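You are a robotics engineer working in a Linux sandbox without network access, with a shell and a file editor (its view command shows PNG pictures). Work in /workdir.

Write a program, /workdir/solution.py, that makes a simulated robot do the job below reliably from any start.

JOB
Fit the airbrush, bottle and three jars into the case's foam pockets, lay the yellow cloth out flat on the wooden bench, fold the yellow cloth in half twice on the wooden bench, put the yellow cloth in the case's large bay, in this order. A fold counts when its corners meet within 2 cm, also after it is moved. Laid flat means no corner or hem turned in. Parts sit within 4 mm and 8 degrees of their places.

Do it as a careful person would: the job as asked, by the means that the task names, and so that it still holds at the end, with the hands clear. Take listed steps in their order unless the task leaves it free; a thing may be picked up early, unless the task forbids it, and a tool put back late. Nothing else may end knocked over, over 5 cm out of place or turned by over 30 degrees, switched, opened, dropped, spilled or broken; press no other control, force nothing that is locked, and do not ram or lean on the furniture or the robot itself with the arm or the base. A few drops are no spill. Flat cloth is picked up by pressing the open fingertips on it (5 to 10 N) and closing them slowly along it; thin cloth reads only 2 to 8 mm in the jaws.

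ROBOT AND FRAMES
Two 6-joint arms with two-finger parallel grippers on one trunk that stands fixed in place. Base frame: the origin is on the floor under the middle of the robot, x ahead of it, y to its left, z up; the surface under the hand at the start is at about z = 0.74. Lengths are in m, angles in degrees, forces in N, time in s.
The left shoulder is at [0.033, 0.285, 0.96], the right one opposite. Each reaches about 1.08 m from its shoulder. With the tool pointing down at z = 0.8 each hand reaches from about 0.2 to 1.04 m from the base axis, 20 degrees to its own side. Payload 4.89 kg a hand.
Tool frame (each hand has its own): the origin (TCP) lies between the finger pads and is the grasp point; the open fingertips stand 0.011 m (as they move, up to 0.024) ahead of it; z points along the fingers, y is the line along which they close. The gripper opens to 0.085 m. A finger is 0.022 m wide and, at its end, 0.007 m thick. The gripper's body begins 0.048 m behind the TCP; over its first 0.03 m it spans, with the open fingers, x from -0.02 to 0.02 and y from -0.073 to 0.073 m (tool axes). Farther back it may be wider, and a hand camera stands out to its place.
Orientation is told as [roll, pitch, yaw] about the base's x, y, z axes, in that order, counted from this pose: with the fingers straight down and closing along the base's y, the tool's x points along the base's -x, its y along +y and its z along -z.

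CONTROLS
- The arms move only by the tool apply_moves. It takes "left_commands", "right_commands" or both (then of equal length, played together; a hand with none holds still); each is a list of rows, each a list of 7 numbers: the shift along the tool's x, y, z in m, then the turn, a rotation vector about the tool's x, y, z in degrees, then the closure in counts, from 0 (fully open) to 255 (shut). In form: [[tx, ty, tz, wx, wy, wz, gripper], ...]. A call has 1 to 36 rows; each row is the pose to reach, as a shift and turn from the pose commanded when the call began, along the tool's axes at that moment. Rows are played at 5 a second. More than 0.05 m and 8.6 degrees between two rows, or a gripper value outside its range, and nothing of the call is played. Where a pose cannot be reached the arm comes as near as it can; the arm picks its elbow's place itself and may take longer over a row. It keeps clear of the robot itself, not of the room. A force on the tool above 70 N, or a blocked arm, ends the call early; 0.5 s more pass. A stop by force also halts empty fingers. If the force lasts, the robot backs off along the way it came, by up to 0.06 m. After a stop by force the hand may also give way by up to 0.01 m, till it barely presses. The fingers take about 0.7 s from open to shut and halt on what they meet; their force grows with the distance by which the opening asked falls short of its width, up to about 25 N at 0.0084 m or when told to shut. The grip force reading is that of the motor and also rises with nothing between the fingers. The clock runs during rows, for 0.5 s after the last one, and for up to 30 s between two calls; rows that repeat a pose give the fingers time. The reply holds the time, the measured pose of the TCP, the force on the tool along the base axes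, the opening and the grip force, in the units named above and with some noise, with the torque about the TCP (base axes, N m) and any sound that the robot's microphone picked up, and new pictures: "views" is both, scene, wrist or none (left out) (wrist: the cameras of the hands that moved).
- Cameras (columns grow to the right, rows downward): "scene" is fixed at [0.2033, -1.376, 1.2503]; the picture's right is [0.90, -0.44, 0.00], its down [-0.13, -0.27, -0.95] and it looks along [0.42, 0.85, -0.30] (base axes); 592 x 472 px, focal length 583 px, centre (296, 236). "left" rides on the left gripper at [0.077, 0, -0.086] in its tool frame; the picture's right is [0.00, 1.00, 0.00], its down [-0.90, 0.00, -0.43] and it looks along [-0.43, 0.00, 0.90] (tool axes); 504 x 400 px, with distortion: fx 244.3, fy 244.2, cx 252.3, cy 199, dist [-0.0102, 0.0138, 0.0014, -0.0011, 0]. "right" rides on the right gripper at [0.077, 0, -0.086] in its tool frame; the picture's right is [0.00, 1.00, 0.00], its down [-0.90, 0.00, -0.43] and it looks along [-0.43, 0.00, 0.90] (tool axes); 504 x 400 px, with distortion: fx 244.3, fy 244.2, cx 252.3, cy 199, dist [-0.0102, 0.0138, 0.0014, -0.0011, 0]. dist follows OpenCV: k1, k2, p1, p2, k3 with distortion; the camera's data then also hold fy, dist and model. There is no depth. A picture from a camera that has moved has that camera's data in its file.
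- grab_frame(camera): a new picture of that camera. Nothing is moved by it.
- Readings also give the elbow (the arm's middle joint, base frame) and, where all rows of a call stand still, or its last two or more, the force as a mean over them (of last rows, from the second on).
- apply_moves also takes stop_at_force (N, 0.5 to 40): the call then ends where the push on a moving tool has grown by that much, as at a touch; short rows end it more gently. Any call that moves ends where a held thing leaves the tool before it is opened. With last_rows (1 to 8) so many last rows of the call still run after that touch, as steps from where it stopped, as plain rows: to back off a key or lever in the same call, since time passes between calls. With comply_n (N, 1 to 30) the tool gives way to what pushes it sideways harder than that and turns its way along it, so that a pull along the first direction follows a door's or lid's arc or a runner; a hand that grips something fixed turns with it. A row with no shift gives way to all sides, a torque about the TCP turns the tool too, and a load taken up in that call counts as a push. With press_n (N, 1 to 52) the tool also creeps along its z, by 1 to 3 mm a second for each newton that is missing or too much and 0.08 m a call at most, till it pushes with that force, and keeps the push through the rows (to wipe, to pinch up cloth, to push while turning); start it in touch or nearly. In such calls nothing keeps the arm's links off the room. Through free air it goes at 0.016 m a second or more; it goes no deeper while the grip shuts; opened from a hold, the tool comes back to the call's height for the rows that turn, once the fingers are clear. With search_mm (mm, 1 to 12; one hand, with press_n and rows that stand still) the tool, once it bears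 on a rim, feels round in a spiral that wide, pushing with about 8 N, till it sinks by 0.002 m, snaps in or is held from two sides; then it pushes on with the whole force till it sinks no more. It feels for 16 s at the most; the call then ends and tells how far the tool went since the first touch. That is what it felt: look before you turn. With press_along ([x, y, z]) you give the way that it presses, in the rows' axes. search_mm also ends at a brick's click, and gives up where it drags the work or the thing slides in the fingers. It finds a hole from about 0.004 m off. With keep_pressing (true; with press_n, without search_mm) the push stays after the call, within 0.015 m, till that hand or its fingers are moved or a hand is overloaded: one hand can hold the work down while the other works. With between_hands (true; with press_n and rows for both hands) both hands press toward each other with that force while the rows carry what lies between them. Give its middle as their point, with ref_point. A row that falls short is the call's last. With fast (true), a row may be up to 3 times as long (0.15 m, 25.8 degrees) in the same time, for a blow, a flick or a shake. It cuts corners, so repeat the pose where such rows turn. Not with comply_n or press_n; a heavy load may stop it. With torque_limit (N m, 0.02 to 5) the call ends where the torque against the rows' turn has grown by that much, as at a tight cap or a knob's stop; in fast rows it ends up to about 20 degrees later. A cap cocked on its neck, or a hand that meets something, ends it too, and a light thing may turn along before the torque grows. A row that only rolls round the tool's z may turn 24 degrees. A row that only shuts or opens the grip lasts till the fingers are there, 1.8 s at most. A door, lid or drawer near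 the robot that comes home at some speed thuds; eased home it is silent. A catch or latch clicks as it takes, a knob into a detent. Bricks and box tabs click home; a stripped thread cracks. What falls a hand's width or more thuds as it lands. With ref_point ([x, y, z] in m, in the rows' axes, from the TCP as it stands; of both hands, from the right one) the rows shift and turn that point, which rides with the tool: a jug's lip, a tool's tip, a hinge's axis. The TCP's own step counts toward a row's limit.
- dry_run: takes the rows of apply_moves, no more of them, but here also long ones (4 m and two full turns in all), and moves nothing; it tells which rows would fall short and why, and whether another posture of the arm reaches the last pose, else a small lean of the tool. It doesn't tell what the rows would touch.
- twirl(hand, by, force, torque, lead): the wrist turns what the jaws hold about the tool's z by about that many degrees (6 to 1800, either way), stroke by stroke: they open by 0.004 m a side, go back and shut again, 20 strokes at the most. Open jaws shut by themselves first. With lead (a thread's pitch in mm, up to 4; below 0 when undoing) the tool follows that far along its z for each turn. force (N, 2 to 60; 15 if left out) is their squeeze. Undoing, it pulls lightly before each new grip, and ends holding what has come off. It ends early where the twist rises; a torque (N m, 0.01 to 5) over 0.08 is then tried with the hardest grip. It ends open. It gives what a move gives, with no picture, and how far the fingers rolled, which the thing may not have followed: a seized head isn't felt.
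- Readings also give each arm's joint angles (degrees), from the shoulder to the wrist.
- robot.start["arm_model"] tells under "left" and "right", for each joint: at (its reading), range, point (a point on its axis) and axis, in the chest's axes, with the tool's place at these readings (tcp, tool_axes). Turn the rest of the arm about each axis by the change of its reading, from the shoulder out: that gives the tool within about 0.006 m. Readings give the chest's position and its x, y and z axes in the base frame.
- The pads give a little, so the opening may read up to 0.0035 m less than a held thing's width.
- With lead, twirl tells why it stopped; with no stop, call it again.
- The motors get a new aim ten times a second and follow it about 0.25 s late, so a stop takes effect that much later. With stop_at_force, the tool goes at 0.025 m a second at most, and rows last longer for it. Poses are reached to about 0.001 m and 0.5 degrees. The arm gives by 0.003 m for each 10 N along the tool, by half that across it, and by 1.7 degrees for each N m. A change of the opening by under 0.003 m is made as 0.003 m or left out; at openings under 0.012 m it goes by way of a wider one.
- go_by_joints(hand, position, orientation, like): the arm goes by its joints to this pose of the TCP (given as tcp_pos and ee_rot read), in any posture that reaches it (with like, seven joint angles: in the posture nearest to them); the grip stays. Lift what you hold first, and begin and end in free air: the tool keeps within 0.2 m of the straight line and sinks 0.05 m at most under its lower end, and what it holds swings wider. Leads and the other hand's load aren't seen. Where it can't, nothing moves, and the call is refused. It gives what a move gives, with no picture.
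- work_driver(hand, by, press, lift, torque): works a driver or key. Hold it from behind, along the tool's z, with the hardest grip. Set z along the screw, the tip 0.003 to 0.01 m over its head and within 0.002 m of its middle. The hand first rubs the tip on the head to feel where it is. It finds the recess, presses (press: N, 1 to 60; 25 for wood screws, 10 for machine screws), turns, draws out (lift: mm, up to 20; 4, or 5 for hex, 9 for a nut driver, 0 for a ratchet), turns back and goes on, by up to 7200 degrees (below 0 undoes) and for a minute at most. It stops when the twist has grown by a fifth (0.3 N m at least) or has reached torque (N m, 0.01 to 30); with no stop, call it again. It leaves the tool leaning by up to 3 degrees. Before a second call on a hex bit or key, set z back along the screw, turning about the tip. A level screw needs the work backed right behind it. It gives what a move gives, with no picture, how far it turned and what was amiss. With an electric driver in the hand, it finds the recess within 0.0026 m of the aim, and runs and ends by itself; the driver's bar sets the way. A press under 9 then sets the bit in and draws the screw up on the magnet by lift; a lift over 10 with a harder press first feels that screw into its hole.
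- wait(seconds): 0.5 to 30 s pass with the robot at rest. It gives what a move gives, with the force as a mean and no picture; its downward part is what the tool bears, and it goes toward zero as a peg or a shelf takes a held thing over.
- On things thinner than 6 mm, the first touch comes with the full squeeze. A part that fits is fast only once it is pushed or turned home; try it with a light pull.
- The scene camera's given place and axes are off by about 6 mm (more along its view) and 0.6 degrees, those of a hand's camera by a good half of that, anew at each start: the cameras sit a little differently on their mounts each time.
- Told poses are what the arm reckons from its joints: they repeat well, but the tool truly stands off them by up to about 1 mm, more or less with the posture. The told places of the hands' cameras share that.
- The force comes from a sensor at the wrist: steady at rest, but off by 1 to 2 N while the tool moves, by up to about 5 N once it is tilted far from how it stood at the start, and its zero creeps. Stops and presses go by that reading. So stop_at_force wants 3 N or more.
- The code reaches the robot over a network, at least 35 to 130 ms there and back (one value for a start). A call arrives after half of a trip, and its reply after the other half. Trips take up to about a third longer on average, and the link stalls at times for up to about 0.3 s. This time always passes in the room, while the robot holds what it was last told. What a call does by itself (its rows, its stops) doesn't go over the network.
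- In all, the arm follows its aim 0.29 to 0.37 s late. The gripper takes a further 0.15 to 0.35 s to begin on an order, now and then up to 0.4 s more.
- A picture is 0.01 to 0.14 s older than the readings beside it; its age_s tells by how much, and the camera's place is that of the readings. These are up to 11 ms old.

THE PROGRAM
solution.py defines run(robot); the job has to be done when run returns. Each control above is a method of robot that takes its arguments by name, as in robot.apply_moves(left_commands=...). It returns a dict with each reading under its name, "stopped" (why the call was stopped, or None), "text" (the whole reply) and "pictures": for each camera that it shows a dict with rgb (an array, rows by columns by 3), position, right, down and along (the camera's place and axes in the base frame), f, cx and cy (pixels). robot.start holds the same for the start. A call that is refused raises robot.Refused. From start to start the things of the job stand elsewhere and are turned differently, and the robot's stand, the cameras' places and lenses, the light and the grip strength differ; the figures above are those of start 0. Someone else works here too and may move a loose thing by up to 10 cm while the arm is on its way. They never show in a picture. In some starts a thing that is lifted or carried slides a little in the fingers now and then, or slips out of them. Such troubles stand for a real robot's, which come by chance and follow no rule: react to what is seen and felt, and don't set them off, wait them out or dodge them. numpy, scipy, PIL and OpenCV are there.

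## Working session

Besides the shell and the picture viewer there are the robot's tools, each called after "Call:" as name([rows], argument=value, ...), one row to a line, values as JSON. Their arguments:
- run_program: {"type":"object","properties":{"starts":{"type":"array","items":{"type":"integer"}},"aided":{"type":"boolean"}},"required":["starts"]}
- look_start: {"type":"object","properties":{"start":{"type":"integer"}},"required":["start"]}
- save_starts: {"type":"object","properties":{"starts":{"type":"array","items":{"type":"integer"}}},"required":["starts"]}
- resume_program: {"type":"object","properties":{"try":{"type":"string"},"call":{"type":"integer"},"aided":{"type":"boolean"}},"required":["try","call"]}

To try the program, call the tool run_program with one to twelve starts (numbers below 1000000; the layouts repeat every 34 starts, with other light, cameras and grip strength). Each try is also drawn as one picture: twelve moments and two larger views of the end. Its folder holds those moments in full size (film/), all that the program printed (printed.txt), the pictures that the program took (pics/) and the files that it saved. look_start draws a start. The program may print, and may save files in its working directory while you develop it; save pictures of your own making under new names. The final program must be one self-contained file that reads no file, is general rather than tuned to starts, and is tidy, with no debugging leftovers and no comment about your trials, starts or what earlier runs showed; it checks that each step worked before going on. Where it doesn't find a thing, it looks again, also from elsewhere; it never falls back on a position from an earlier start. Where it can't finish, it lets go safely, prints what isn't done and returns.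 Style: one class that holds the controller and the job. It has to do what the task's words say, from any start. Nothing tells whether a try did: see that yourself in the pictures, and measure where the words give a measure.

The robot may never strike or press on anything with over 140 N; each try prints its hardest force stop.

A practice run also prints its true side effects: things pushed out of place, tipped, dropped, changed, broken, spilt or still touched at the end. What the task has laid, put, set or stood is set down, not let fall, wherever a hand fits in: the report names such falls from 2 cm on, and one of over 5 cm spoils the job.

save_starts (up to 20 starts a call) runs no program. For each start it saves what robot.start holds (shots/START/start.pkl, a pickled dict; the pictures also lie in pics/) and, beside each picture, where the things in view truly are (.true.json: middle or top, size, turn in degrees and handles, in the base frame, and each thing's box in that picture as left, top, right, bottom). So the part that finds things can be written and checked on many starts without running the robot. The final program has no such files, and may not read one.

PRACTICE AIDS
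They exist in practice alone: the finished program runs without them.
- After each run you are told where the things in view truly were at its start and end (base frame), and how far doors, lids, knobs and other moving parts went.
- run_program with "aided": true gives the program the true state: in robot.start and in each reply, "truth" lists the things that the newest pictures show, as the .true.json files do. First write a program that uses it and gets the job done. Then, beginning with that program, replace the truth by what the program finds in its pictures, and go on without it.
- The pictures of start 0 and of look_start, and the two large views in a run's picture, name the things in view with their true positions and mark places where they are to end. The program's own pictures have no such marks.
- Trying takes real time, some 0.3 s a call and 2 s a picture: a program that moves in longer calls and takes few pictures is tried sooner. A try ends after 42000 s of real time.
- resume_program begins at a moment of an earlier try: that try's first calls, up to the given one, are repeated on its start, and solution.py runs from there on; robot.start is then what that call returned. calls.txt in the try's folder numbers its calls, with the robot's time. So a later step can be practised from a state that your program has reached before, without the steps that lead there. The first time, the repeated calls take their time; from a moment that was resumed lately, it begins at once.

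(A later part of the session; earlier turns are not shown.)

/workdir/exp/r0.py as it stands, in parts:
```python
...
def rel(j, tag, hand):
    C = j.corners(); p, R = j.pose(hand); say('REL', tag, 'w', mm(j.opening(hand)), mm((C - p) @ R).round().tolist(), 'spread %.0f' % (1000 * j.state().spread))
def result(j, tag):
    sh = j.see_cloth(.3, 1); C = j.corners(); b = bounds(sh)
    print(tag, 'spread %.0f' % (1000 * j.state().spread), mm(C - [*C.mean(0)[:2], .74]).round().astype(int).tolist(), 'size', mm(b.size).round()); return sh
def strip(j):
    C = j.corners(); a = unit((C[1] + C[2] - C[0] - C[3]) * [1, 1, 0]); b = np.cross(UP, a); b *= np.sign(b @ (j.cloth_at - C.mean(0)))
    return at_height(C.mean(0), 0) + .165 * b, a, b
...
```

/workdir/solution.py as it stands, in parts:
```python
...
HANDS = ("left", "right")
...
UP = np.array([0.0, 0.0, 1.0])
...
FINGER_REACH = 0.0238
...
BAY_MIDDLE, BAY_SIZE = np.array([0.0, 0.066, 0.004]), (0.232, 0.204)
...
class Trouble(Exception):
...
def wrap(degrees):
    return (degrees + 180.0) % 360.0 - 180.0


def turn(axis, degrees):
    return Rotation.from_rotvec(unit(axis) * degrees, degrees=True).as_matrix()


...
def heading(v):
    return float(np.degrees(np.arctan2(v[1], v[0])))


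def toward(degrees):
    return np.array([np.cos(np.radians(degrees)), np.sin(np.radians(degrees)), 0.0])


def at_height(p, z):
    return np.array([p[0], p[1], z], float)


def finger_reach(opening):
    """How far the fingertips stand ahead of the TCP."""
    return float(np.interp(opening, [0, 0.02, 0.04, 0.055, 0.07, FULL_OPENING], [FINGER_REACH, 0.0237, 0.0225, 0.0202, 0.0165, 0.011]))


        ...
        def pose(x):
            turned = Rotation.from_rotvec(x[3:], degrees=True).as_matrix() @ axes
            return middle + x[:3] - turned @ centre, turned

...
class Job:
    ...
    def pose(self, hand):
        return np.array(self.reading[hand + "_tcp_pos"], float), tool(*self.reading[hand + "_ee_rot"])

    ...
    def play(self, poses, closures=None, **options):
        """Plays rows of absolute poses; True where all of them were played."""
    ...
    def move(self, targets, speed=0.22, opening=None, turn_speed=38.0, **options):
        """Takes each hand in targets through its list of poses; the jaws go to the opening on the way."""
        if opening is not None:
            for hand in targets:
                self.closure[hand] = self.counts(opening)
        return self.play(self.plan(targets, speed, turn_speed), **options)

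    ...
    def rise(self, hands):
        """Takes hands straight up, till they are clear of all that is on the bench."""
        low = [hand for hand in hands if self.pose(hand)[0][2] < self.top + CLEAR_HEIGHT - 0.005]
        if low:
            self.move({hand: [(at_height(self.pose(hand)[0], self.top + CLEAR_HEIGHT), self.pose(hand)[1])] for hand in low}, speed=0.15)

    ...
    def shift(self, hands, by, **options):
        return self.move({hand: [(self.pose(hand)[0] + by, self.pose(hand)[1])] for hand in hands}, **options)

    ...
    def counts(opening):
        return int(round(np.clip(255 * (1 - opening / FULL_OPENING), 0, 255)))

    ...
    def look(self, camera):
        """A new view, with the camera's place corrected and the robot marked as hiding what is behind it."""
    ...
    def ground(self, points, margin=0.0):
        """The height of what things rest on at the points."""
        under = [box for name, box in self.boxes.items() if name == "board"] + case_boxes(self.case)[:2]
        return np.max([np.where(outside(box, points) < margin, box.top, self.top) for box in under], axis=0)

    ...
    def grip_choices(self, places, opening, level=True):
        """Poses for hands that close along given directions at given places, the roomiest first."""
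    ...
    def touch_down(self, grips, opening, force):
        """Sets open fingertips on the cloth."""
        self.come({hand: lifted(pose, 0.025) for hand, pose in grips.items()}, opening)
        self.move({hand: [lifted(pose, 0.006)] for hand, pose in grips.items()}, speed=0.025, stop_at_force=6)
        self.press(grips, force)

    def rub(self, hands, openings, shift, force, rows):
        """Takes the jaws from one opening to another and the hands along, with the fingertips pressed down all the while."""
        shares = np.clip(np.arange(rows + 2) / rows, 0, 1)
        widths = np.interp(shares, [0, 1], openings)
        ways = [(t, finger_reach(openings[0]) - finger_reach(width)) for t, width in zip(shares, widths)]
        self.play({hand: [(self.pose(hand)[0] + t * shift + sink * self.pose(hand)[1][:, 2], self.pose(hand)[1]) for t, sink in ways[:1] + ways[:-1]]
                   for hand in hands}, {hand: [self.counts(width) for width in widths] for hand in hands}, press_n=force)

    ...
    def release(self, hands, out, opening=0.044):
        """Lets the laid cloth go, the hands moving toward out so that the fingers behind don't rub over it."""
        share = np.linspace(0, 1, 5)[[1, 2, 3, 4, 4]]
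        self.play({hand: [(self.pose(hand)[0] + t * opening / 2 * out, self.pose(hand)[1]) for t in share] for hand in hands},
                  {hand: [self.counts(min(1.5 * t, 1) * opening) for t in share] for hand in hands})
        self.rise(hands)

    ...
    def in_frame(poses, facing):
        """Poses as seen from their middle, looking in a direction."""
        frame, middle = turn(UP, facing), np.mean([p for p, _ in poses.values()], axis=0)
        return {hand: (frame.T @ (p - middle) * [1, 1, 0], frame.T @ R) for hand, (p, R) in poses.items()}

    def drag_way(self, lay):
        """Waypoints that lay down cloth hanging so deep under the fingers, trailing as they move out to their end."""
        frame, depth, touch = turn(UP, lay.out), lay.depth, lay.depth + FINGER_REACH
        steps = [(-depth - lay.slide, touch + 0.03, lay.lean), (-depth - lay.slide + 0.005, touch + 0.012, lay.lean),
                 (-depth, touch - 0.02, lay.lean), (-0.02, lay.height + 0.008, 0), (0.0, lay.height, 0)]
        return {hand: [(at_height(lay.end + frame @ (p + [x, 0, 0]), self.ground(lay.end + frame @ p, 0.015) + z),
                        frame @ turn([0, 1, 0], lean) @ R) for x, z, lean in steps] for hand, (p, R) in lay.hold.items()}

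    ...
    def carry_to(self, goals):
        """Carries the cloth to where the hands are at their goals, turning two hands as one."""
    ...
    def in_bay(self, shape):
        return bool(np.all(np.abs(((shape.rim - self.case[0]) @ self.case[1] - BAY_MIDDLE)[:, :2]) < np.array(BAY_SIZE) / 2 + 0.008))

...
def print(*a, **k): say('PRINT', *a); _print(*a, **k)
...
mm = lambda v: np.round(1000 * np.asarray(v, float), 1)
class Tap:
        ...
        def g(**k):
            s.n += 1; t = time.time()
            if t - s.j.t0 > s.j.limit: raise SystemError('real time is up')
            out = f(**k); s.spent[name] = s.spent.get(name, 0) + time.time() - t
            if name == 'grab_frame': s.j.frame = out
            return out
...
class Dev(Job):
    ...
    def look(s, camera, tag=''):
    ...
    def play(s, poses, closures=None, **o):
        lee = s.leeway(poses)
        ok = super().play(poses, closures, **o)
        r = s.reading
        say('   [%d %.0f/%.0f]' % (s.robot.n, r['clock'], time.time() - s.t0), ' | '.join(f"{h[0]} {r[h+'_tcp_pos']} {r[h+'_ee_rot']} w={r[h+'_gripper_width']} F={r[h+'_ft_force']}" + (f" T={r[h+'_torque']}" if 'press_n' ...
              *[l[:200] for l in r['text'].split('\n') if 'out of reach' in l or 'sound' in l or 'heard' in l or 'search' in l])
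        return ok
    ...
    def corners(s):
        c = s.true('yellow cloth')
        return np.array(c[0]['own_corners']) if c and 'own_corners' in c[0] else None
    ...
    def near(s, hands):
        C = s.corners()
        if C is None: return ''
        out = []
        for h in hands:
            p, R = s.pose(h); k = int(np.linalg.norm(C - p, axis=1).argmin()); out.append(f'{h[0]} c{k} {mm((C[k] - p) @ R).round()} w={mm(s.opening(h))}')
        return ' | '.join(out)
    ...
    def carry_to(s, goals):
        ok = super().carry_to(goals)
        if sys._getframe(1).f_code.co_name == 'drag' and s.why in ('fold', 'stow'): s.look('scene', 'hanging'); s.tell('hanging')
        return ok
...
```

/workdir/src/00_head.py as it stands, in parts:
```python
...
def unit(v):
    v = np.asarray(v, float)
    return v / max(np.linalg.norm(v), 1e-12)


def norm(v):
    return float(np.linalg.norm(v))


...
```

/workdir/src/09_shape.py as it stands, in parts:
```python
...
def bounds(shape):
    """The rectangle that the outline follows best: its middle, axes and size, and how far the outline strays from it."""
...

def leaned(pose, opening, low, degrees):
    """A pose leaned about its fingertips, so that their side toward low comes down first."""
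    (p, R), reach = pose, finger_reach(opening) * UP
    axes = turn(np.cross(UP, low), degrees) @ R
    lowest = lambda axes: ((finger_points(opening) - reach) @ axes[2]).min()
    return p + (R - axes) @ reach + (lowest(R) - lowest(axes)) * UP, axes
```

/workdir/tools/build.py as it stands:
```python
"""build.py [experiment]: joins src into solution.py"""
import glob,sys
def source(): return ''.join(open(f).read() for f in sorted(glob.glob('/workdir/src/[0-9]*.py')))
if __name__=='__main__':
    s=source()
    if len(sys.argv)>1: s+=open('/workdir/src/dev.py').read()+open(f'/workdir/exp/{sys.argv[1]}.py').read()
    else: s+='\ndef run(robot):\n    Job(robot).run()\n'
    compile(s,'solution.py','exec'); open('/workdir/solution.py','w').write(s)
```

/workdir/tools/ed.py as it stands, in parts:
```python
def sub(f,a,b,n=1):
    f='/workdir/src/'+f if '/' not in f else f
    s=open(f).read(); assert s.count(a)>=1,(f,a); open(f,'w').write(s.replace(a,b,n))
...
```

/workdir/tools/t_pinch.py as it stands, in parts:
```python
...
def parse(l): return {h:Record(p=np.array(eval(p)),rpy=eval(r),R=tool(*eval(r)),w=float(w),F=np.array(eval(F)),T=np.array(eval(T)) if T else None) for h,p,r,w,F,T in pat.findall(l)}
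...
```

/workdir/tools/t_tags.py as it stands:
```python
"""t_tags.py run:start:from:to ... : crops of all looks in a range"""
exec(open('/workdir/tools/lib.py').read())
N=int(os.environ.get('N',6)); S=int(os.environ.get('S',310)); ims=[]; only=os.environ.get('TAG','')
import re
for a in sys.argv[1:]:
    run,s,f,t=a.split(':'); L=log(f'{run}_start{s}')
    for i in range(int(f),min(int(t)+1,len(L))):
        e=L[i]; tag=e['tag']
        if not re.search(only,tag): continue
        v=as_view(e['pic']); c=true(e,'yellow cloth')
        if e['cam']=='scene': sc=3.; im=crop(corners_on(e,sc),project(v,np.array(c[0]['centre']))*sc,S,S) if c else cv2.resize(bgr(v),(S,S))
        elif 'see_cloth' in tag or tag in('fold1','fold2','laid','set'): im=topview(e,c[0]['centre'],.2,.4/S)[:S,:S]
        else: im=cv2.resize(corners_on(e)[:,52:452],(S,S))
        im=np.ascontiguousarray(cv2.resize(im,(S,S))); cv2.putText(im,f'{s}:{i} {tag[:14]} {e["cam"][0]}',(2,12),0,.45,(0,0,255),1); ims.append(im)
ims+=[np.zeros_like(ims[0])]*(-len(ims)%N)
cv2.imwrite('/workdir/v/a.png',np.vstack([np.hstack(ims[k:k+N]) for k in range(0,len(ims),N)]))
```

View /workdir/v/a.png

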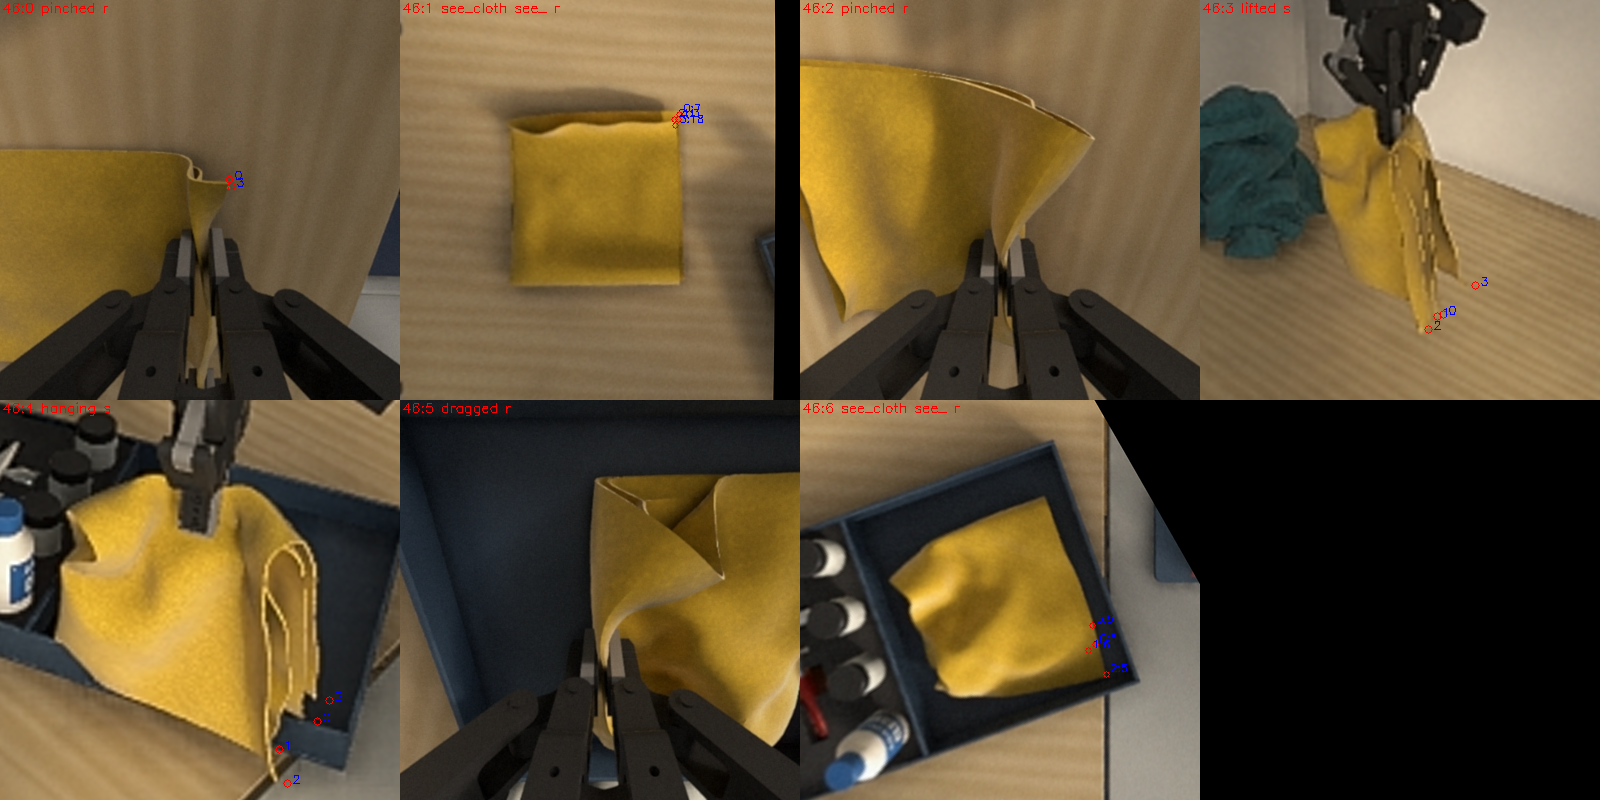

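```bash
cd /workdir; for r in 019 020; do grep -E "press |rub |touch_down" runs/${r}_start46/dev.txt | cut -c1-330; echo; done; grep -n "def finger_points" -A8 src/*.py; grep -n "def gripper_bodies" -A14 src/*.py; grep -n "def ground" -A8 src/*.py; grep -n "def case_boxes" -A14 src/*.py
```

```text
   [3 906/13] l [0.5345, 0.0008, 0.7696] [1.9, -0.3, -89.8] w=0.0439 F=[-0.7, 0.2, 1.6] | r [0.5343, -0.1162, 0.7691] [-2.1, -0.1, 90.0] w=0.0444 F=[-0.3, 0.1, 0.7] move touch_down lee 0.021 
   [4 908/22] l [0.5345, 0.0007, 0.7633] [2.0, -0.3, -89.8] w=0.0444 F=[-2.3, 0.6, 8.4] T=[0.08, -0.16, 0.0] | r [0.5353, -0.1166, 0.7625] [-2.0, -0.1, 90.0] w=0.0449 F=[-1.7, -0.8, 10.3] T=[-0.05, 0.06, 0.02] press touch_down lee 0.023 
   [5 912/46] l [0.5569, -0.0003, 0.7661] [2.3, -0.4, -90.1] w=0.0048 F=[-1.6, 0.1, 7.3] T=[-0.23, -0.14, -0.04] | r [0.5568, -0.1156, 0.7656] [-2.1, 0.2, 89.8] w=0.0072 F=[-3.2, 0.2, 9.9] T=[0.07, -0.1, -0.02] rub pinch lee 0.023 
   [17 933/120] r [0.7141, -0.0777, 0.7666] [-3.4, -0.3, 91.3] w=0.0624 F=[-0.4, 0.3, 0.7] move touch_down lee 0.056 
   [18 935/129] r [0.715, -0.077, 0.7599] [-3.1, -0.2, 91.3] w=0.0631 F=[-1.7, -0.8, 9.1] T=[-0.1, 0.2, 0.01] press touch_down lee 0.056 
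   [19 939/155] r [0.7451, -0.0757, 0.7667] [-3.5, -0.1, 91.4] w=0.006 F=[-4.1, 0.6, 10.5] T=[-0.02, -0.14, 0.0] rub pinch lee 0.049 

   [3 906/18] l [0.5434, -0.0057, 0.7667] [1.9, 0.4, -89.7] w=0.06 F=[-0.5, -0.3, 1.2] | r [0.5424, -0.1409, 0.7663] [-1.9, 0.0, 89.9] w=0.0605 F=[0.0, -0.1, 0.5] move touch_down lee 0.040 
   [4 908/31] l [0.5437, -0.0056, 0.7602] [1.8, 0.2, -89.8] w=0.0607 F=[-1.3, 1.6, 8.7] T=[-0.12, 0.08, -0.03] | r [0.5437, -0.1413, 0.7598] [-2.0, 0.0, 89.9] w=0.0612 F=[-0.6, 1.0, 10.2] T=[-0.03, 0.09, -0.01] press touch_down lee 0.037 
   [5 911/58] l [0.5728, -0.0065, 0.7661] [2.0, 0.0, -90.0] w=0.0048 F=[-2.5, -0.1, 10.1] T=[-0.14, -0.05, -0.03] | r [0.5726, -0.1412, 0.7659] [-2.5, -0.1, 90.0] w=0.0041 F=[-3.2, 0.6, 10.2] T=[0.04, -0.08, 0.01] rub pinch lee 0.039 
   [17 933/138] r [0.8537, -0.0778, 0.769] [3.3, 0.2, 89.3] w=0.0492 F=[-0.2, 0.2, 0.4] move touch_down lee 0.058 
   [18 935/147] r [0.854, -0.0775, 0.7624] [3.3, 0.1, 89.3] w=0.0504 F=[-0.1, -0.5, 9.9] T=[0.02, 0.12, 0.01] press touch_down lee 0.058 
   [19 939/181] r [0.8287, -0.0778, 0.7676] [3.2, 0.2, 89.3] w=0.0029 F=[-0.1, -1.3, 10.2] T=[-0.04, 0.06, -0.01] rub pinch lee 0.052 

src/06_colour.py:58:def finger_points(opening):
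src/06_colour.py-59-    """Points spread over the fingers and their links, in tool axes."""
src/06_colour.py-60-    sections = [(0, 0.011, 0.007), (0.012, 0.011, 0.009), (0.025, 0.011, 0.013), (0.036, 0.011, 0.016), (0.046, 0.019, 0.03), (0.06, 0.019, 0.033)]
src/06_colour.py-61-    return np.array([(x, side * (opening / 2 + y), finger_reach(opening) - back) for back, wide, thick in sections
src/06_colour.py-62-                     for x in (-wide, 0, wide) for y in (0, thick / 2, thick) for side in (1, -1)])
src/06_colour.py-63-
src/06_colour.py-64-
src/06_colour.py-65-def disc(radius):
src/06_colour.py-66-    return cv2.getStructuringElement(cv2.MORPH_ELLIPSE, (2 * radius + 1, 2 * radius + 1))
src/06_colour.py:48:def gripper_bodies(opening):
src/06_colour.py-49-    """The gripper as convex bodies in tool axes, a little larger than it is."""
src/06_colour.py-50-    half, ahead = max(opening, 0) / 2, finger_reach(opening)
src/06_colour.py-51-    block = lambda x, ys, zs: np.array(list(itertools.product((-x, x), ys, zs)))
src/06_colour.py-52-    pad = block(0.0125, (half - 0.0015, half + 0.0145), (ahead - 0.04, ahead + 0.0015))
src/06_colour.py-53-    link = np.vstack([block(0.021, (half + 0.002, half + 0.034), (ahead - 0.05, ahead - 0.042)), block(0.021, (0.004, 0.05), (-0.068,))])
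src/06_colour.py-54-    palm = np.vstack([block(0.013, (-0.016, 0.016), (-0.048,)), block(0.03, (-0.03, 0.03), (-0.066,))])
src/06_colour.py-55-    return [palm] + [body * [1, side, 1] for body in (pad, link) for side in (1, -1)]
src/06_colour.py-56-
src/06_colour.py-57-
src/06_colour.py-58-def finger_points(opening):
src/06_colour.py-59-    """Points spread over the fingers and their links, in tool axes."""
src/06_colour.py-60-    sections = [(0, 0.011, 0.007), (0.012, 0.011, 0.009), (0.025, 0.011, 0.013), (0.036, 0.011, 0.016), (0.046, 0.019, 0.03), (0.06, 0.019, 0.033)]
src/06_colour.py-61-    return np.array([(x, side * (opening / 2 + y), finger_reach(opening) - back) for back, wide, thick in sections
src/06_colour.py-62-                     for x in (-wide, 0, wide) for y in (0, thick / 2, thick) for side in (1, -1)])
src/50_pack.py:46:    def ground(self, points, margin=0.0):
src/50_pack.py-47-        """The height of what things rest on at the points."""
src/50_pack.py-48-        under = [box for name, box in self.boxes.items() if name == "board"] + case_boxes(self.case)[:2]
src/50_pack.py-49-        return np.max([np.where(outside(box, points) < margin, box.top, self.top) for box in under], axis=0)
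src/50_pack.py-50-
src/50_pack.py:51:    def grounded(self, part, views):
src/50_pack.py-52-        """A part as it was found, put on what it rests on where it is about there; steady if it lies true on that."""
src/50_pack.py-53-        kind, p, R = part.kind, part.p, part.R
src/50_pack.py-54-        flat = kind is AIRBRUSH or lying(part)
src/50_pack.py-55-        feet = p + np.array([[-0.04, 0, 0], [0.02, 0, 0]]) @ R.T if kind is AIRBRUSH else middle_of(part)[None]
src/50_pack.py-56-        ground, tilt = self.ground(feet).max(), degrees_between(R[:, 2], UP)
src/50_pack.py-57-        over = middle_of(part)[2] - ground - (kind.radius if flat else kind.length / 2)
src/50_pack.py-58-        steady = min(tilt, abs(tilt - 90)) < (20 if kind is AIRBRUSH else 8) and over < 0.005
src/50_pack.py-59-        if steady:
src/08_things.py:69:def case_boxes(frame):
src/08_things.py-70-    """The case's floor, foam and walls."""
src/08_things.py-71-    wide, long, high = CASE_SIZE
src/08_things.py-72-    split = BAY_MIDDLE[1] - BAY_SIZE[1] / 2
src/08_things.py-73-    pieces = [(0, 0, wide, long, BAY_MIDDLE[2]), (0, (split - long / 2) / 2, wide, split + long / 2, FOAM_TOP)]
src/08_things.py-74-    pieces += [(0, y, wide, 0.004, high) for y in (0.002 - long / 2, split - 0.002, long / 2 - 0.002)]
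src/08_things.py-75-    pieces += [(x, 0, 0.004, long, high) for x in (0.002 - wide / 2, wide / 2 - 0.002)]
src/08_things.py-76-    p, R = frame
src/08_things.py-77-    return [box_at(p + R @ [x, y, 0], heading(R[:, 0]), size, p[2] + top) for x, y, *size, top in pieces]
src/08_things.py-78-
src/08_things.py-79-
src/08_things.py-80-def case_outline(eye):
src/08_things.py-81-    """The edges, seen from the eye, where the case meets the bench and the foam meets the pockets' floors."""
src/08_things.py-82-    corners = np.array([(-1, -1), (1, -1), (1, 1), (-1, 1)]) * CASE_SIZE[:2] / 2
src/08_things.py-83-    circles = [[(x, y) + radius * toward(-a)[:2] / 0.994 for a in range(0, 360, 15)] for x, y, radius in ROUND_POCKETS]
```

```bash
cd /workdir; cp -r src /workdir/v/src_before_021; cat > /tmp/e.py <<'EOF'
exec(open('/workdir/tools/ed.py').read())
sub('09_shape.py', 'def leaned(pose, opening, low, degrees):', '''def on_edge(edge, R, out, lean, opening=0.0):
    """The pose of a hand that is leaned toward out, with the end of its other side's pad at edge."""
    axes = turn(np.cross(UP, out), lean) @ R
    return edge - axes @ [0, -np.sign(R[:, 1] @ out) * opening / 2, finger_reach(opening)], axes


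def leaned(pose, opening, low, degrees):''')
EOF
cat tools/ed.py; python3 /tmp/e.py
cat > exp/r2.py <<'EOF'
exec(open('/workdir/exp/r0.py').read())
def scoop(j, stands, out, opening, thick, force=8, most=20, rows=10):
    widths = np.interp(np.arange(rows + 2), [0, rows], [opening, 0])
    ways = {h: [on_edge(at_height(p, j.ground(p) + thick), R, out, min(np.degrees(np.arcsin(thick / (w + .007))), most), w) for w in widths] for h, (p, R) in stands.items()}
    j.touch_down({h: w[0] for h, w in ways.items()}, opening, force)
    j.play({h: [(p + j.pose(h)[0] - way[0][0], R) for p, R in way[:1] + way[:-1]] for h, way in ways.items()}, {h: [j.counts(w) for w in widths] for h in ways}, press_n=force)
    j.shift(list(ways), .02 * UP, speed=.06); j.look(list(ways)[-1], 'scooped'); print('w', mm([j.opening(h) for h in ways])); rel(j, 'scooped', list(ways)[-1])
def stands(j, places, out, opening):
    return [{h: (places[h], R) for h, (p, R) in g.items()} for g in j.grip_choices({h: (p + opening / 2 * out, out) for h, p in places.items()}, opening)]
def iron(j, st, out, layers, wide=.062, force=6):
    j.touch_down({h: on_edge(at_height(p, j.ground(p) + .001 * layers), R, out, 0) for h, (p, R) in st.items()}, 0, force)
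    j.rub(list(st), (0, wide), wide / 2 * out, force, 8); j.rise(list(st))
def classic(j, d=.036, gap=.008, end=-1, ins=(.010, .127), lean=25, thick=.0024, short=.003, ironed=True, then=None, most=20):
    S, a, b = strip(j); a = a * np.sign(a[0]) * -end; opening = d + gap
    E = S - (.167 - d) * a
    st = stands(j, {'left': E - ins[0] * b, 'right': E - ins[1] * b}, -a, opening)[0]
    scoop(j, st, -a, opening, thick, most=most)
    C = j.corners(); near = C[np.argsort(C @ a)[:2]]
    if near[:, 2].min() < .747: print('missed', mm(near[:, 2] - .74)); return
    r = .167 - d - short / 2
    way = lambda h, t: on_edge(at_height(st[h][0] + (r - r * np.cos(t)) * a, .74 + .011 + .6 * r * np.sin(t)), st[h][1], a, np.interp(t, [0, np.pi], [-most, lean]))
    j.move({h: [way(h, t) for t in np.radians([30, 60, 90, 120, 150, 180])] for h in HANDS}, speed=.13)
    j.release(HANDS, a, .05); j.cloth_at = S + .08 * (a - b)
    if ironed:
        j.look('right', 'released'); C = j.corners(); print('released', mm(C - [*C.mean(0)[:2], .74]).round().astype(int).tolist())
        iron(j, {h: (S + (.167 - .052) * a - i * b, st[h][1]) for h, i in zip(HANDS, (.02, .148))}, a, 4)
    sh = result(j, 'fold2')
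    if then: stow(j, sh, a, b, **then)
def stow(j, sh, a, b, side='hem', d=.042, gap=.01, inset=.055, thick=.004, lean=20, wide=.044, ironed=True, most=20):
    box = bounds(sh); snap = lambda v: box.axes[:, np.argmax(np.abs(v @ box.axes))] * np.sign(v @ box.axes[:, np.argmax(np.abs(v @ box.axes))])
    way, other = map(snap, {'hem': (a, -b), 'open': (-b, a)}[side]); size = lambda v: box.size @ np.abs(v @ box.axes)[:2]
    opening, depth, hand = d + gap, size(way) - d, 'right'
    offset = (size(way) / 2 - d) * way + (size(other) / 2 - inset) * other
    bay = j.case[0] + j.case[1] @ BAY_MIDDLE; facing = heading(way)
    lays = [Record(st=st, grips={hand: on_edge(at_height(st[hand][0], .75), st[hand][1], way, 0)}, hold=j.in_frame(st, facing), out=out, swing=wrap(out - facing), depth=depth, slide=.035,
                   end=bay + turn(UP, out - facing) @ offset, height=.04, lean=0) for st in stands(j, {hand: box.middle + offset}, way, opening) for out in heading(j.case[1][:, 0]) + np.array([0, 180])]
    lay = next(filter(j.can_lay, sorted(lays, key=lambda lay: abs(lay.swing)))); out = toward(lay.out); print('swing', round(lay.swing))
    p, R = lay.st[hand]; scoop(j, lay.st, way, opening, thick, most=most)
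    points = j.drag_way(lay)[hand]; height = .84 + depth + FINGER_REACH + .04
    j.move({hand: [(at_height(p - .3 * depth * way, .74 + .7 * depth + FINGER_REACH), R), (at_height(p - .7 * depth * way, .74 + depth + FINGER_REACH), R), (at_height(p - .7 * depth * way, height), R)]}, speed=.12); j.look('scene', 'lifted'); rel(j, 'lifted', hand)
    j.carry_to({hand: (at_height(points[0][0], height), points[0][1])}); R = points[-1][1]
    j.move({hand: points[:1]}, speed=.12); j.look('scene', 'hanging')
    j.move({hand: points[1:3] + [on_edge(at_height(lay.end - .02 * out, .744 + .024), R, out, lean), on_edge(at_height(lay.end, .744 + .014), R, out, lean)]}, speed=.11); j.look(hand, 'dragged')
    j.release([hand], out, wide); j.cloth_at = at_height(bay, .74); sh = result(j, 'stowed'); print('in bay', j.in_bay(sh))
    if ironed:
        iron(j, {hand: (bay + turn(UP, lay.swing) @ ((size(way) / 2 - .056) * way + (size(other) / 2 - .02) * other), R)}, out, 4); result(j, 'ironed')
EOF
cat > exp/queue.txt <<'EOF'
classic(j, then=dict(side='hem'))
classic(j, lean=0, then=dict(side='open', inset=.04))
EOF
python3 tools/build.py r2; python3 -c "import ast;ast.parse(open('solution.py').read())"
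```

```text
def sub(f,a,b,n=1):
    f='/workdir/src/'+f if '/' not in f else f
    s=open(f).read(); assert s.count(a)>=1,(f,a); open(f,'w').write(s.replace(a,b,n))
def cut(f,a,b,new):
    f='/workdir/src/'+f if '/' not in f else f
    s=open(f).read(); i=s.index(a); k=s.index(b,i) if b else len(s); open(f,'w').write(s[:i]+new+s[k:])
```

Call:
resume_program(try="014_start46", call=444, aided=true)

```text
start 46: the program ran to its end; ended at 1004 s after 55 calls; force stops 0; side effects: none; picture: runs/021_start46/film.png
truly, at the start (base frame, m): airbrush case middle [0.681, -0.431, 0.755], turned -158.0 degrees; airbrush middle [0.538, 0.312, 0.755], turned -79.0 degrees; mixing jar middle [0.636, 0.482, 0.756], turned -173.0 degrees; mixing jar middle [0.573, 0.471, 0.756], turned -171.0 degrees; mixing jar middle [0.735, 0.217, 0.763], turned 26.0 degrees; cleaner bottle middle [0.702, 0.351, 0.79], turned -102.0 degrees; yellow cloth middle [0.691, 0.009, 0.765], its own corners [[0.661, -0.017, 0.744], [0.746, -0.104, 0.741], [0.694, 0.101, 0.775], [0.652, 0.119, 0.741]], 21% lying open; wooden bench top [0.845, -0.005, 0.74], turned -90.0 degrees; case's large bay top [0.705, -0.492, 0.744], turned -158.0 degrees; airbrush board middle [0.603, 0.325, 0.744], turned -79.0 degrees
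truly, at the end (base frame, m): airbrush case middle [0.684, -0.435, 0.755], turned -160.0 degrees; airbrush middle [0.645, -0.312, 0.759], turned -160.0 degrees; mixing jar middle [0.638, -0.381, 0.775], turned 38.0 degrees; mixing jar middle [0.692, -0.362, 0.775], turned -8.0 degrees; mixing jar middle [0.744, -0.344, 0.775], turned -164.0 degrees; cleaner bottle middle [0.581, -0.399, 0.794], turned 69.0 degrees; yellow cloth middle [0.729, -0.512, 0.752], its own corners [[0.837, -0.519, 0.745], [0.826, -0.508, 0.745], [0.807, -0.534, 0.745], [0.836, -0.529, 0.757]], 25% lying open; wooden bench top [0.845, -0.005, 0.74], turned -90.0 degrees; case's large bay top [0.706, -0.497, 0.744], turned -160.0 degrees; airbrush board middle [0.603, 0.325, 0.744], turned -79.0 degrees; hut roof middle [0.768, -0.745, 0.772], turned -90.0 degrees; end wall middle [0.84, -0.745, 0.776], turned -90.0 degrees; door wall middle [0.892, -0.745, 0.776], turned -90.0 degrees; hut parts board middle [0.87, -0.745, 0.75], turned -90.0 degrees; end wall middle [0.944, -0.745, 0.776], turned -90.0 degrees; window wall middle [0.996, -0.745, 0.776], turned -90.0 degrees
classic(j, then=dict(side='hem'))
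w [4.8 7.2]
released [[5, 2, 10], [2, -4, 3], [2, 0, 1], [-8, 3, 17]]
fold2 spread 13 [[4, 0, 5], [0, -4, 3], [0, 0, 1], [-4, 4, 11]] size [171. 170.]
swing 28
w [4.1]
stowed spread 37 [[9, 7, 22], [2, 4, 16], [-16, -10, 16], [5, 0, 45]] size [168. 156.]
in bay True
ironed spread 34 [[10, 4, 5], [0, 14, 5], [-20, -12, 5], [10, -6, 17]] size [176. 156.]
real 530
```

```bash
cd /workdir; grep -E "REL|scoop|press " runs/021_start46/dev.txt | cut -c1-300; rm -f v/a.png; N=5 S=380 python3 tools/t_tags.py 021:46:0:20
```

```text
   [4 908/28] l [0.5351, -0.0018, 0.7636] [2.6, -0.1, -90.1] w=0.0444 F=[-1.1, 0.4, 6.1] T=[0.03, -0.03, 0.01] | r [0.5347, -0.1183, 0.763] [-2.7, 0.1, 90.0] w=0.0449 F=[-1.2, -1.4, 8.6] T=[0.02, 0.24, 0.12] press touch_down lee 0.022 
   [5 912/54] l [0.5485, -0.0019, 0.7658] [20.2, -0.1, -90.1] w=0.0055 F=[-6.2, 2.0, 8.9] T=[-0.01, -0.22, -0.05] | r [0.5477, -0.1178, 0.7654] [-20.2, 0.0, 90.0] w=0.0072 F=[-4.4, -0.6, 8.4] T=[-0.08, 0.15, -0.05] scoop classic lee 0.021 
  look 0 right scooped call 8
REL scooped w 7.2 [[39.0, 9.0, 13.0], [40.0, -269.0, 142.0], [36.0, -268.0, 143.0], [34.0, 9.0, 22.0]] spread 307
   [18 932/145] l [0.8029, -0.0116, 0.7688] [0.3, -0.2, -90.1] w=0.0 F=[0.3, 0.5, 2.5] T=[-0.08, 0.0, 0.0] | r [0.8032, -0.14, 0.7682] [-0.2, 0.0, 90.0] w=0.0 F=[-1.7, -0.8, 6.2] T=[0.05, -0.06, 0.02] press touch_down lee 0.034 
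   [27 955/238] r [0.8606, -0.1105, 0.7619] [3.7, -0.2, 82.2] w=0.0528 F=[0.1, -0.6, 8.0] T=[-0.05, -0.1, 0.03] press touch_down lee 0.058 
   [28 959/269] r [0.8422, -0.1068, 0.7658] [20.0, -0.1, 81.9] w=0.0041 F=[1.7, 0.1, 6.0] T=[0.1, -0.05, -0.01] scoop stow lee 0.038 
  look 3 right scooped call 31
REL scooped w 4.1 [[31.0, -5.0, -4.0], [34.0, -4.0, 0.0], [36.0, -2.0, 14.0], [20.0, 3.0, -20.0]] spread 38
REL lifted w 4.1 [[32.0, -5.0, -5.0], [34.0, -4.0, 0.0], [36.0, -2.0, 13.0], [21.0, 3.0, -20.0]] spread 37
   [50 995/492] r [0.7558, -0.5488, 0.7727] [-0.2, 0.2, 109.9] w=0.0 F=[0.1, -0.7, 4.5] T=[-0.01, -0.06, 0.01] press touch_down lee 0.038 
```

View /workdir/v/a.png

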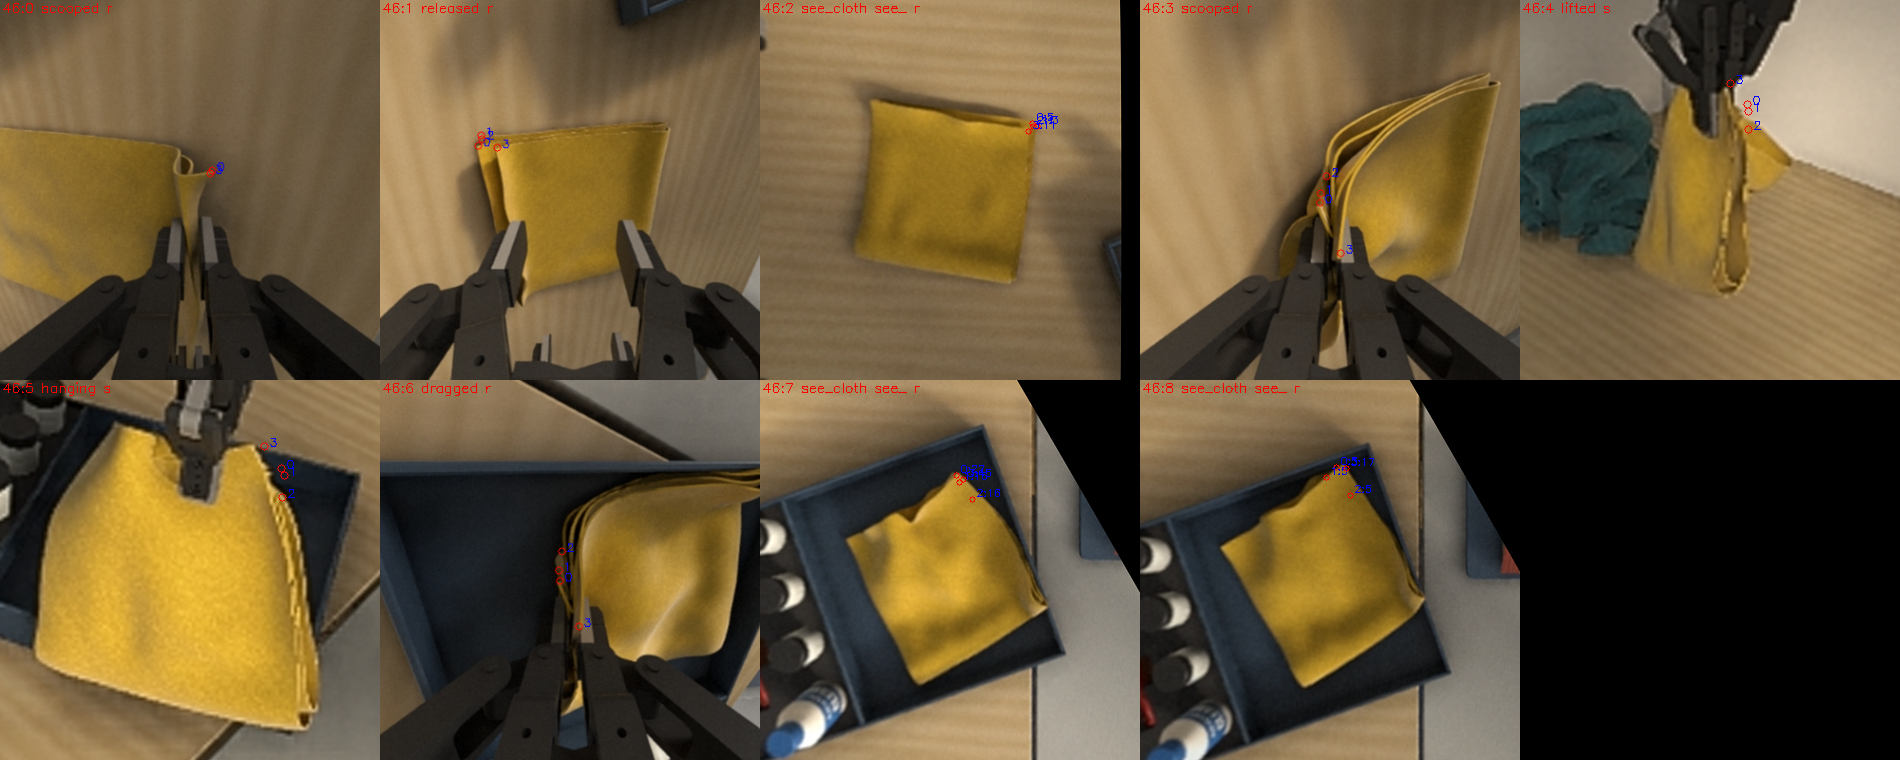

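```bash
cd /workdir; python3 - <<'EOF'
exec(open('/workdir/tools/ed.py').read())
f='/workdir/exp/r2.py'
sub(f,"ironed=True, most=20):\n    box","ironed=True, most=20, force=8):\n    box")
sub(f,"scoop(j, lay.st, way, opening, thick, most=most)","scoop(j, lay.st, way, opening, thick, force, most=most)")
sub(f,"then=None, most=20):","then=None, most=20, force=8):")
sub(f,"scoop(j, st, -a, opening, thick, most=most)","scoop(j, st, -a, opening, thick, force, most=most)")
EOF
cat > exp/queue.txt <<'EOF'
classic(j, force=14, thick=.0016, most=12, then=dict(side='hem', inset=.03, force=20, thick=.0028))
EOF
python3 tools/build.py r2
```

```text
(no output)
```

Call:
resume_program(try="014_start46", call=444, aided=true)

```text
start 46: the program ran to its end; ended at 1006 s after 55 calls; force stops 0; side effects: none; picture: runs/022_start46/film.png
truly, at the start (base frame, m): airbrush case middle [0.681, -0.431, 0.755], turned -158.0 degrees; airbrush middle [0.538, 0.312, 0.755], turned -79.0 degrees; mixing jar middle [0.636, 0.482, 0.756], turned -173.0 degrees; mixing jar middle [0.573, 0.471, 0.756], turned -171.0 degrees; mixing jar middle [0.735, 0.217, 0.763], turned 26.0 degrees; cleaner bottle middle [0.702, 0.351, 0.79], turned -102.0 degrees; yellow cloth middle [0.691, 0.009, 0.765], its own corners [[0.661, -0.017, 0.744], [0.746, -0.104, 0.741], [0.694, 0.101, 0.775], [0.652, 0.119, 0.741]], 21% lying open; wooden bench top [0.845, -0.005, 0.74], turned -90.0 degrees; case's large bay top [0.705, -0.492, 0.744], turned -158.0 degrees; airbrush board middle [0.603, 0.325, 0.744], turned -79.0 degrees
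truly, at the end (base frame, m): airbrush case middle [0.684, -0.435, 0.755], turned -160.0 degrees; airbrush middle [0.645, -0.312, 0.759], turned -160.0 degrees; mixing jar middle [0.638, -0.381, 0.775], turned 38.0 degrees; mixing jar middle [0.691, -0.363, 0.775], turned -7.0 degrees; mixing jar middle [0.744, -0.343, 0.775], turned -161.0 degrees; cleaner bottle middle [0.581, -0.399, 0.794], turned 69.0 degrees; yellow cloth middle [0.666, -0.534, 0.758], its own corners [[0.8, -0.551, 0.745], [0.728, -0.584, 0.745], [0.723, -0.593, 0.745], [0.799, -0.544, 0.753]], 24% lying open; wooden bench top [0.845, -0.005, 0.74], turned -90.0 degrees; case's large bay top [0.706, -0.497, 0.744], turned -160.0 degrees; airbrush board middle [0.603, 0.325, 0.744], turned -79.0 degrees; hut roof middle [0.768, -0.745, 0.772], turned -90.0 degrees; end wall middle [0.84, -0.745, 0.776], turned -90.0 degrees; door wall middle [0.892, -0.745, 0.776], turned -90.0 degrees; hut parts board middle [0.87, -0.745, 0.75], turned -90.0 degrees; end wall middle [0.944, -0.745, 0.776], turned -90.0 degrees
classic(j, force=14, thick=.0016, most=12, then=dict(side='hem', inset=.03, force=20, thick=.0028))
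w [5.3 7.7]
released [[6, 6, 8], [2, -7, 3], [2, -3, 1], [-10, 4, 19]]
fold2 spread 13 [[6, 5, 5], [0, -6, 3], [0, -2, 1], [-6, 3, 9]] size [172. 167.]
swing 29
w [2.9]
stowed spread 84 [[34, 16, 5], [-30, -14, 5], [-36, -24, 5], [32, 23, 15]] size [195. 165.]
in bay False
ironed spread 91 [[38, 17, 5], [-34, -16, 5], [-40, -25, 5], [36, 24, 13]] size [192. 165.]
real 481
```

```bash
cd /workdir; grep -E "REL|scoop|press " runs/022_start46/dev.txt | cut -c1-300; rm -f v/a.png; N=5 S=380 python3 tools/t_tags.py 022:46:0:20
```

```text
   [4 908/29] l [0.5353, -0.0017, 0.7631] [1.9, -0.1, -90.3] w=0.0451 F=[-3.1, 2.6, 15.6] T=[-0.03, 0.01, 0.01] | r [0.5352, -0.1183, 0.7624] [-2.0, 0.0, 89.9] w=0.0451 F=[-2.7, -1.2, 13.2] T=[-0.07, 0.06, -0.02] press touch_down lee 0.021 
   [5 912/55] l [0.5507, -0.0026, 0.7656] [11.7, -0.3, -90.3] w=0.006 F=[-9.0, 1.0, 13.2] T=[0.04, -0.1, 0.01] | r [0.5507, -0.1177, 0.7652] [-11.7, -0.1, 90.0] w=0.0077 F=[-7.8, 0.5, 13.3] T=[-0.12, 0.18, -0.09] scoop classic lee 0.021 
  look 0 right scooped call 8
REL scooped w 7.7 [[40.0, 9.0, 13.0], [41.0, -284.0, 96.0], [37.0, -283.0, 98.0], [34.0, 9.0, 21.0]] spread 305
   [18 933/149] l [0.8031, -0.0121, 0.7683] [0.2, 0.2, -90.3] w=0.0 F=[-0.5, -0.5, 2.4] T=[0.06, -0.09, -0.02] | r [0.8032, -0.1397, 0.7685] [-0.2, 0.1, 89.9] w=0.0 F=[-1.7, -0.9, 5.8] T=[0.03, -0.04, 0.0] press touch_down lee 0.031 
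   [27 952/204] r [0.8547, -0.1346, 0.7616] [3.1, 0.5, 81.7] w=0.0547 F=[-4.5, -1.7, 19.6] T=[-0.01, 0.46, 0.04] press touch_down lee 0.058 
   [28 956/229] r [0.8383, -0.132, 0.7664] [19.0, -0.3, 81.1] w=0.0041 F=[4.5, -0.4, 18.1] T=[-0.02, 0.05, 0.0] scoop stow lee 0.038 
  look 3 right scooped call 31
REL scooped w 2.9 [[11.0, -1.0, 22.0], [20.0, -14.0, 23.0], [27.0, -27.0, 26.0], [20.0, 0.0, 2.0]] spread 37
REL lifted w 2.4 [[26.0, -8.0, 9.0], [39.0, -108.0, 286.0], [40.0, -110.0, 288.0], [20.0, 1.0, 2.0]] spread 307
   [50 993/412] r [0.7558, -0.5503, 0.7704] [0.0, 0.3, 109.4] w=0.0 F=[-1.4, -0.5, 6.8] T=[0.11, 0.0, 0.02] press touch_down lee 0.038 
```

View /workdir/v/a.png

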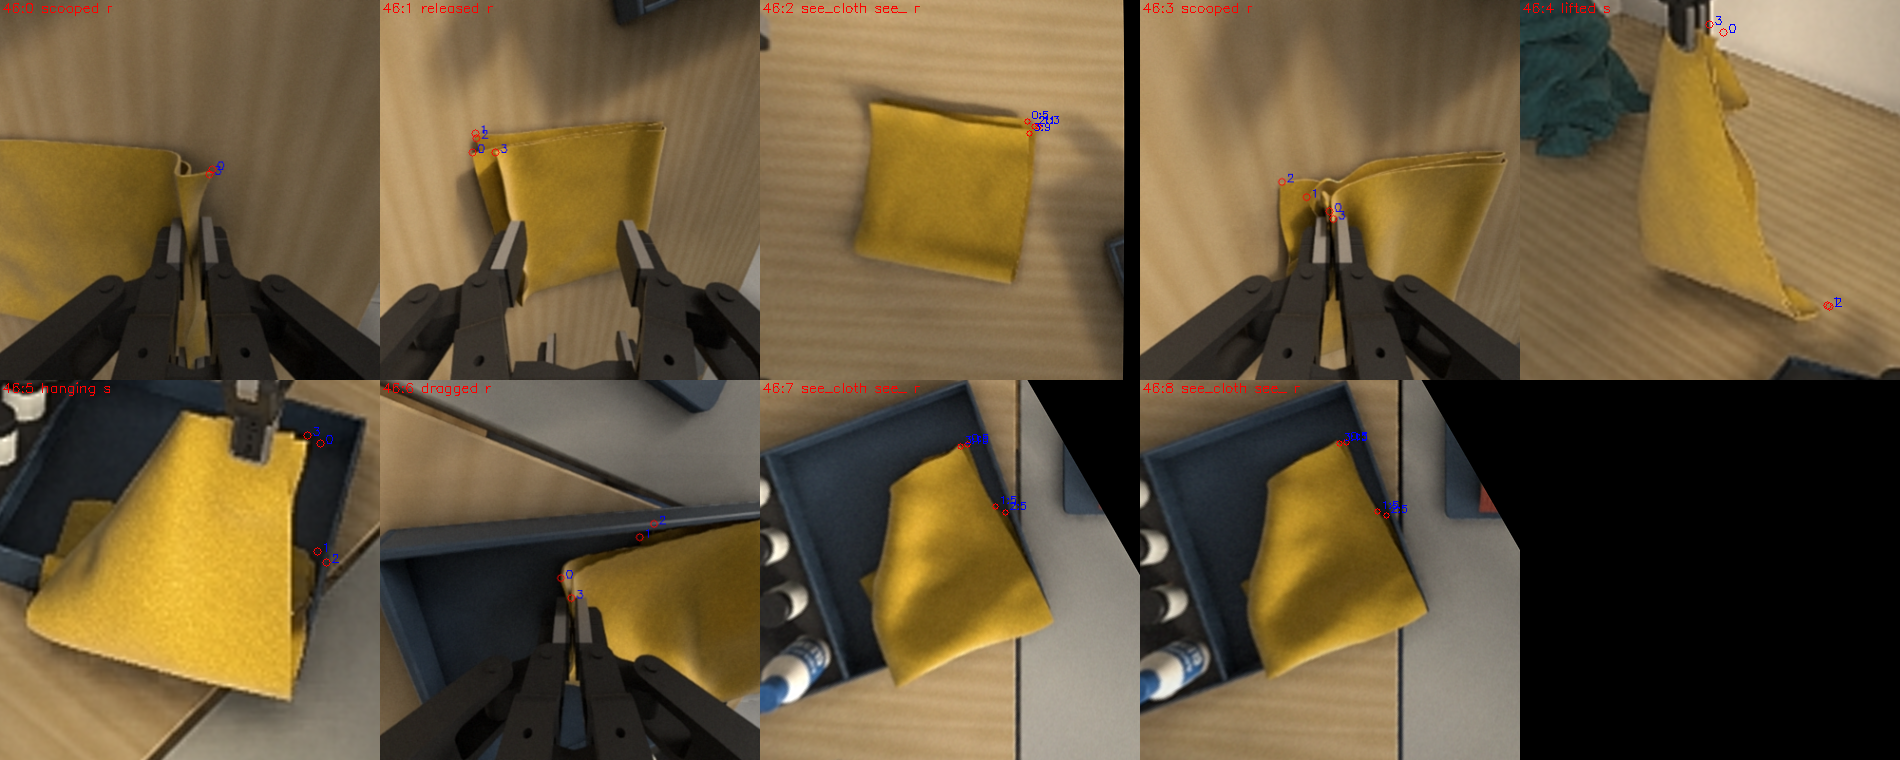

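```bash
cd /workdir; python3 - <<'EOF'
exec(open('/workdir/tools/ed.py').read())
f='/workdir/exp/r2.py'
sub(f,"    way, other = map(snap, {'hem': (a, -b), 'open': (-b, a)}[side]);","    way, other = map(snap, {'hem': (a, -b), 'open': (-b, a), 'apex': (-a, b), 'spine': (-a, -b)}[side]);")
sub(f,"    bay = j.case[0]","    outs = [0, 180]\n    if side == 'apex':\n        corner = size(way) / 2 * way + size(other) / 2 * other; way = unit(way + other); offset = corner - d * way; depth = 2 * norm(corner) - d; outs = [45, 135, 225, 315]\n    bay = j.case[0]")
sub(f,"np.array([0, 180])","np.array(outs)")
EOF
cat > exp/queue.txt <<'EOF'
classic(j, force=10, thick=.002, most=12, then=dict(side='apex', d=.048, gap=.006, force=10, thick=.0035, most=12, lean=20, ironed=False))
EOF
python3 tools/build.py r2
```

```text
(no output)
```

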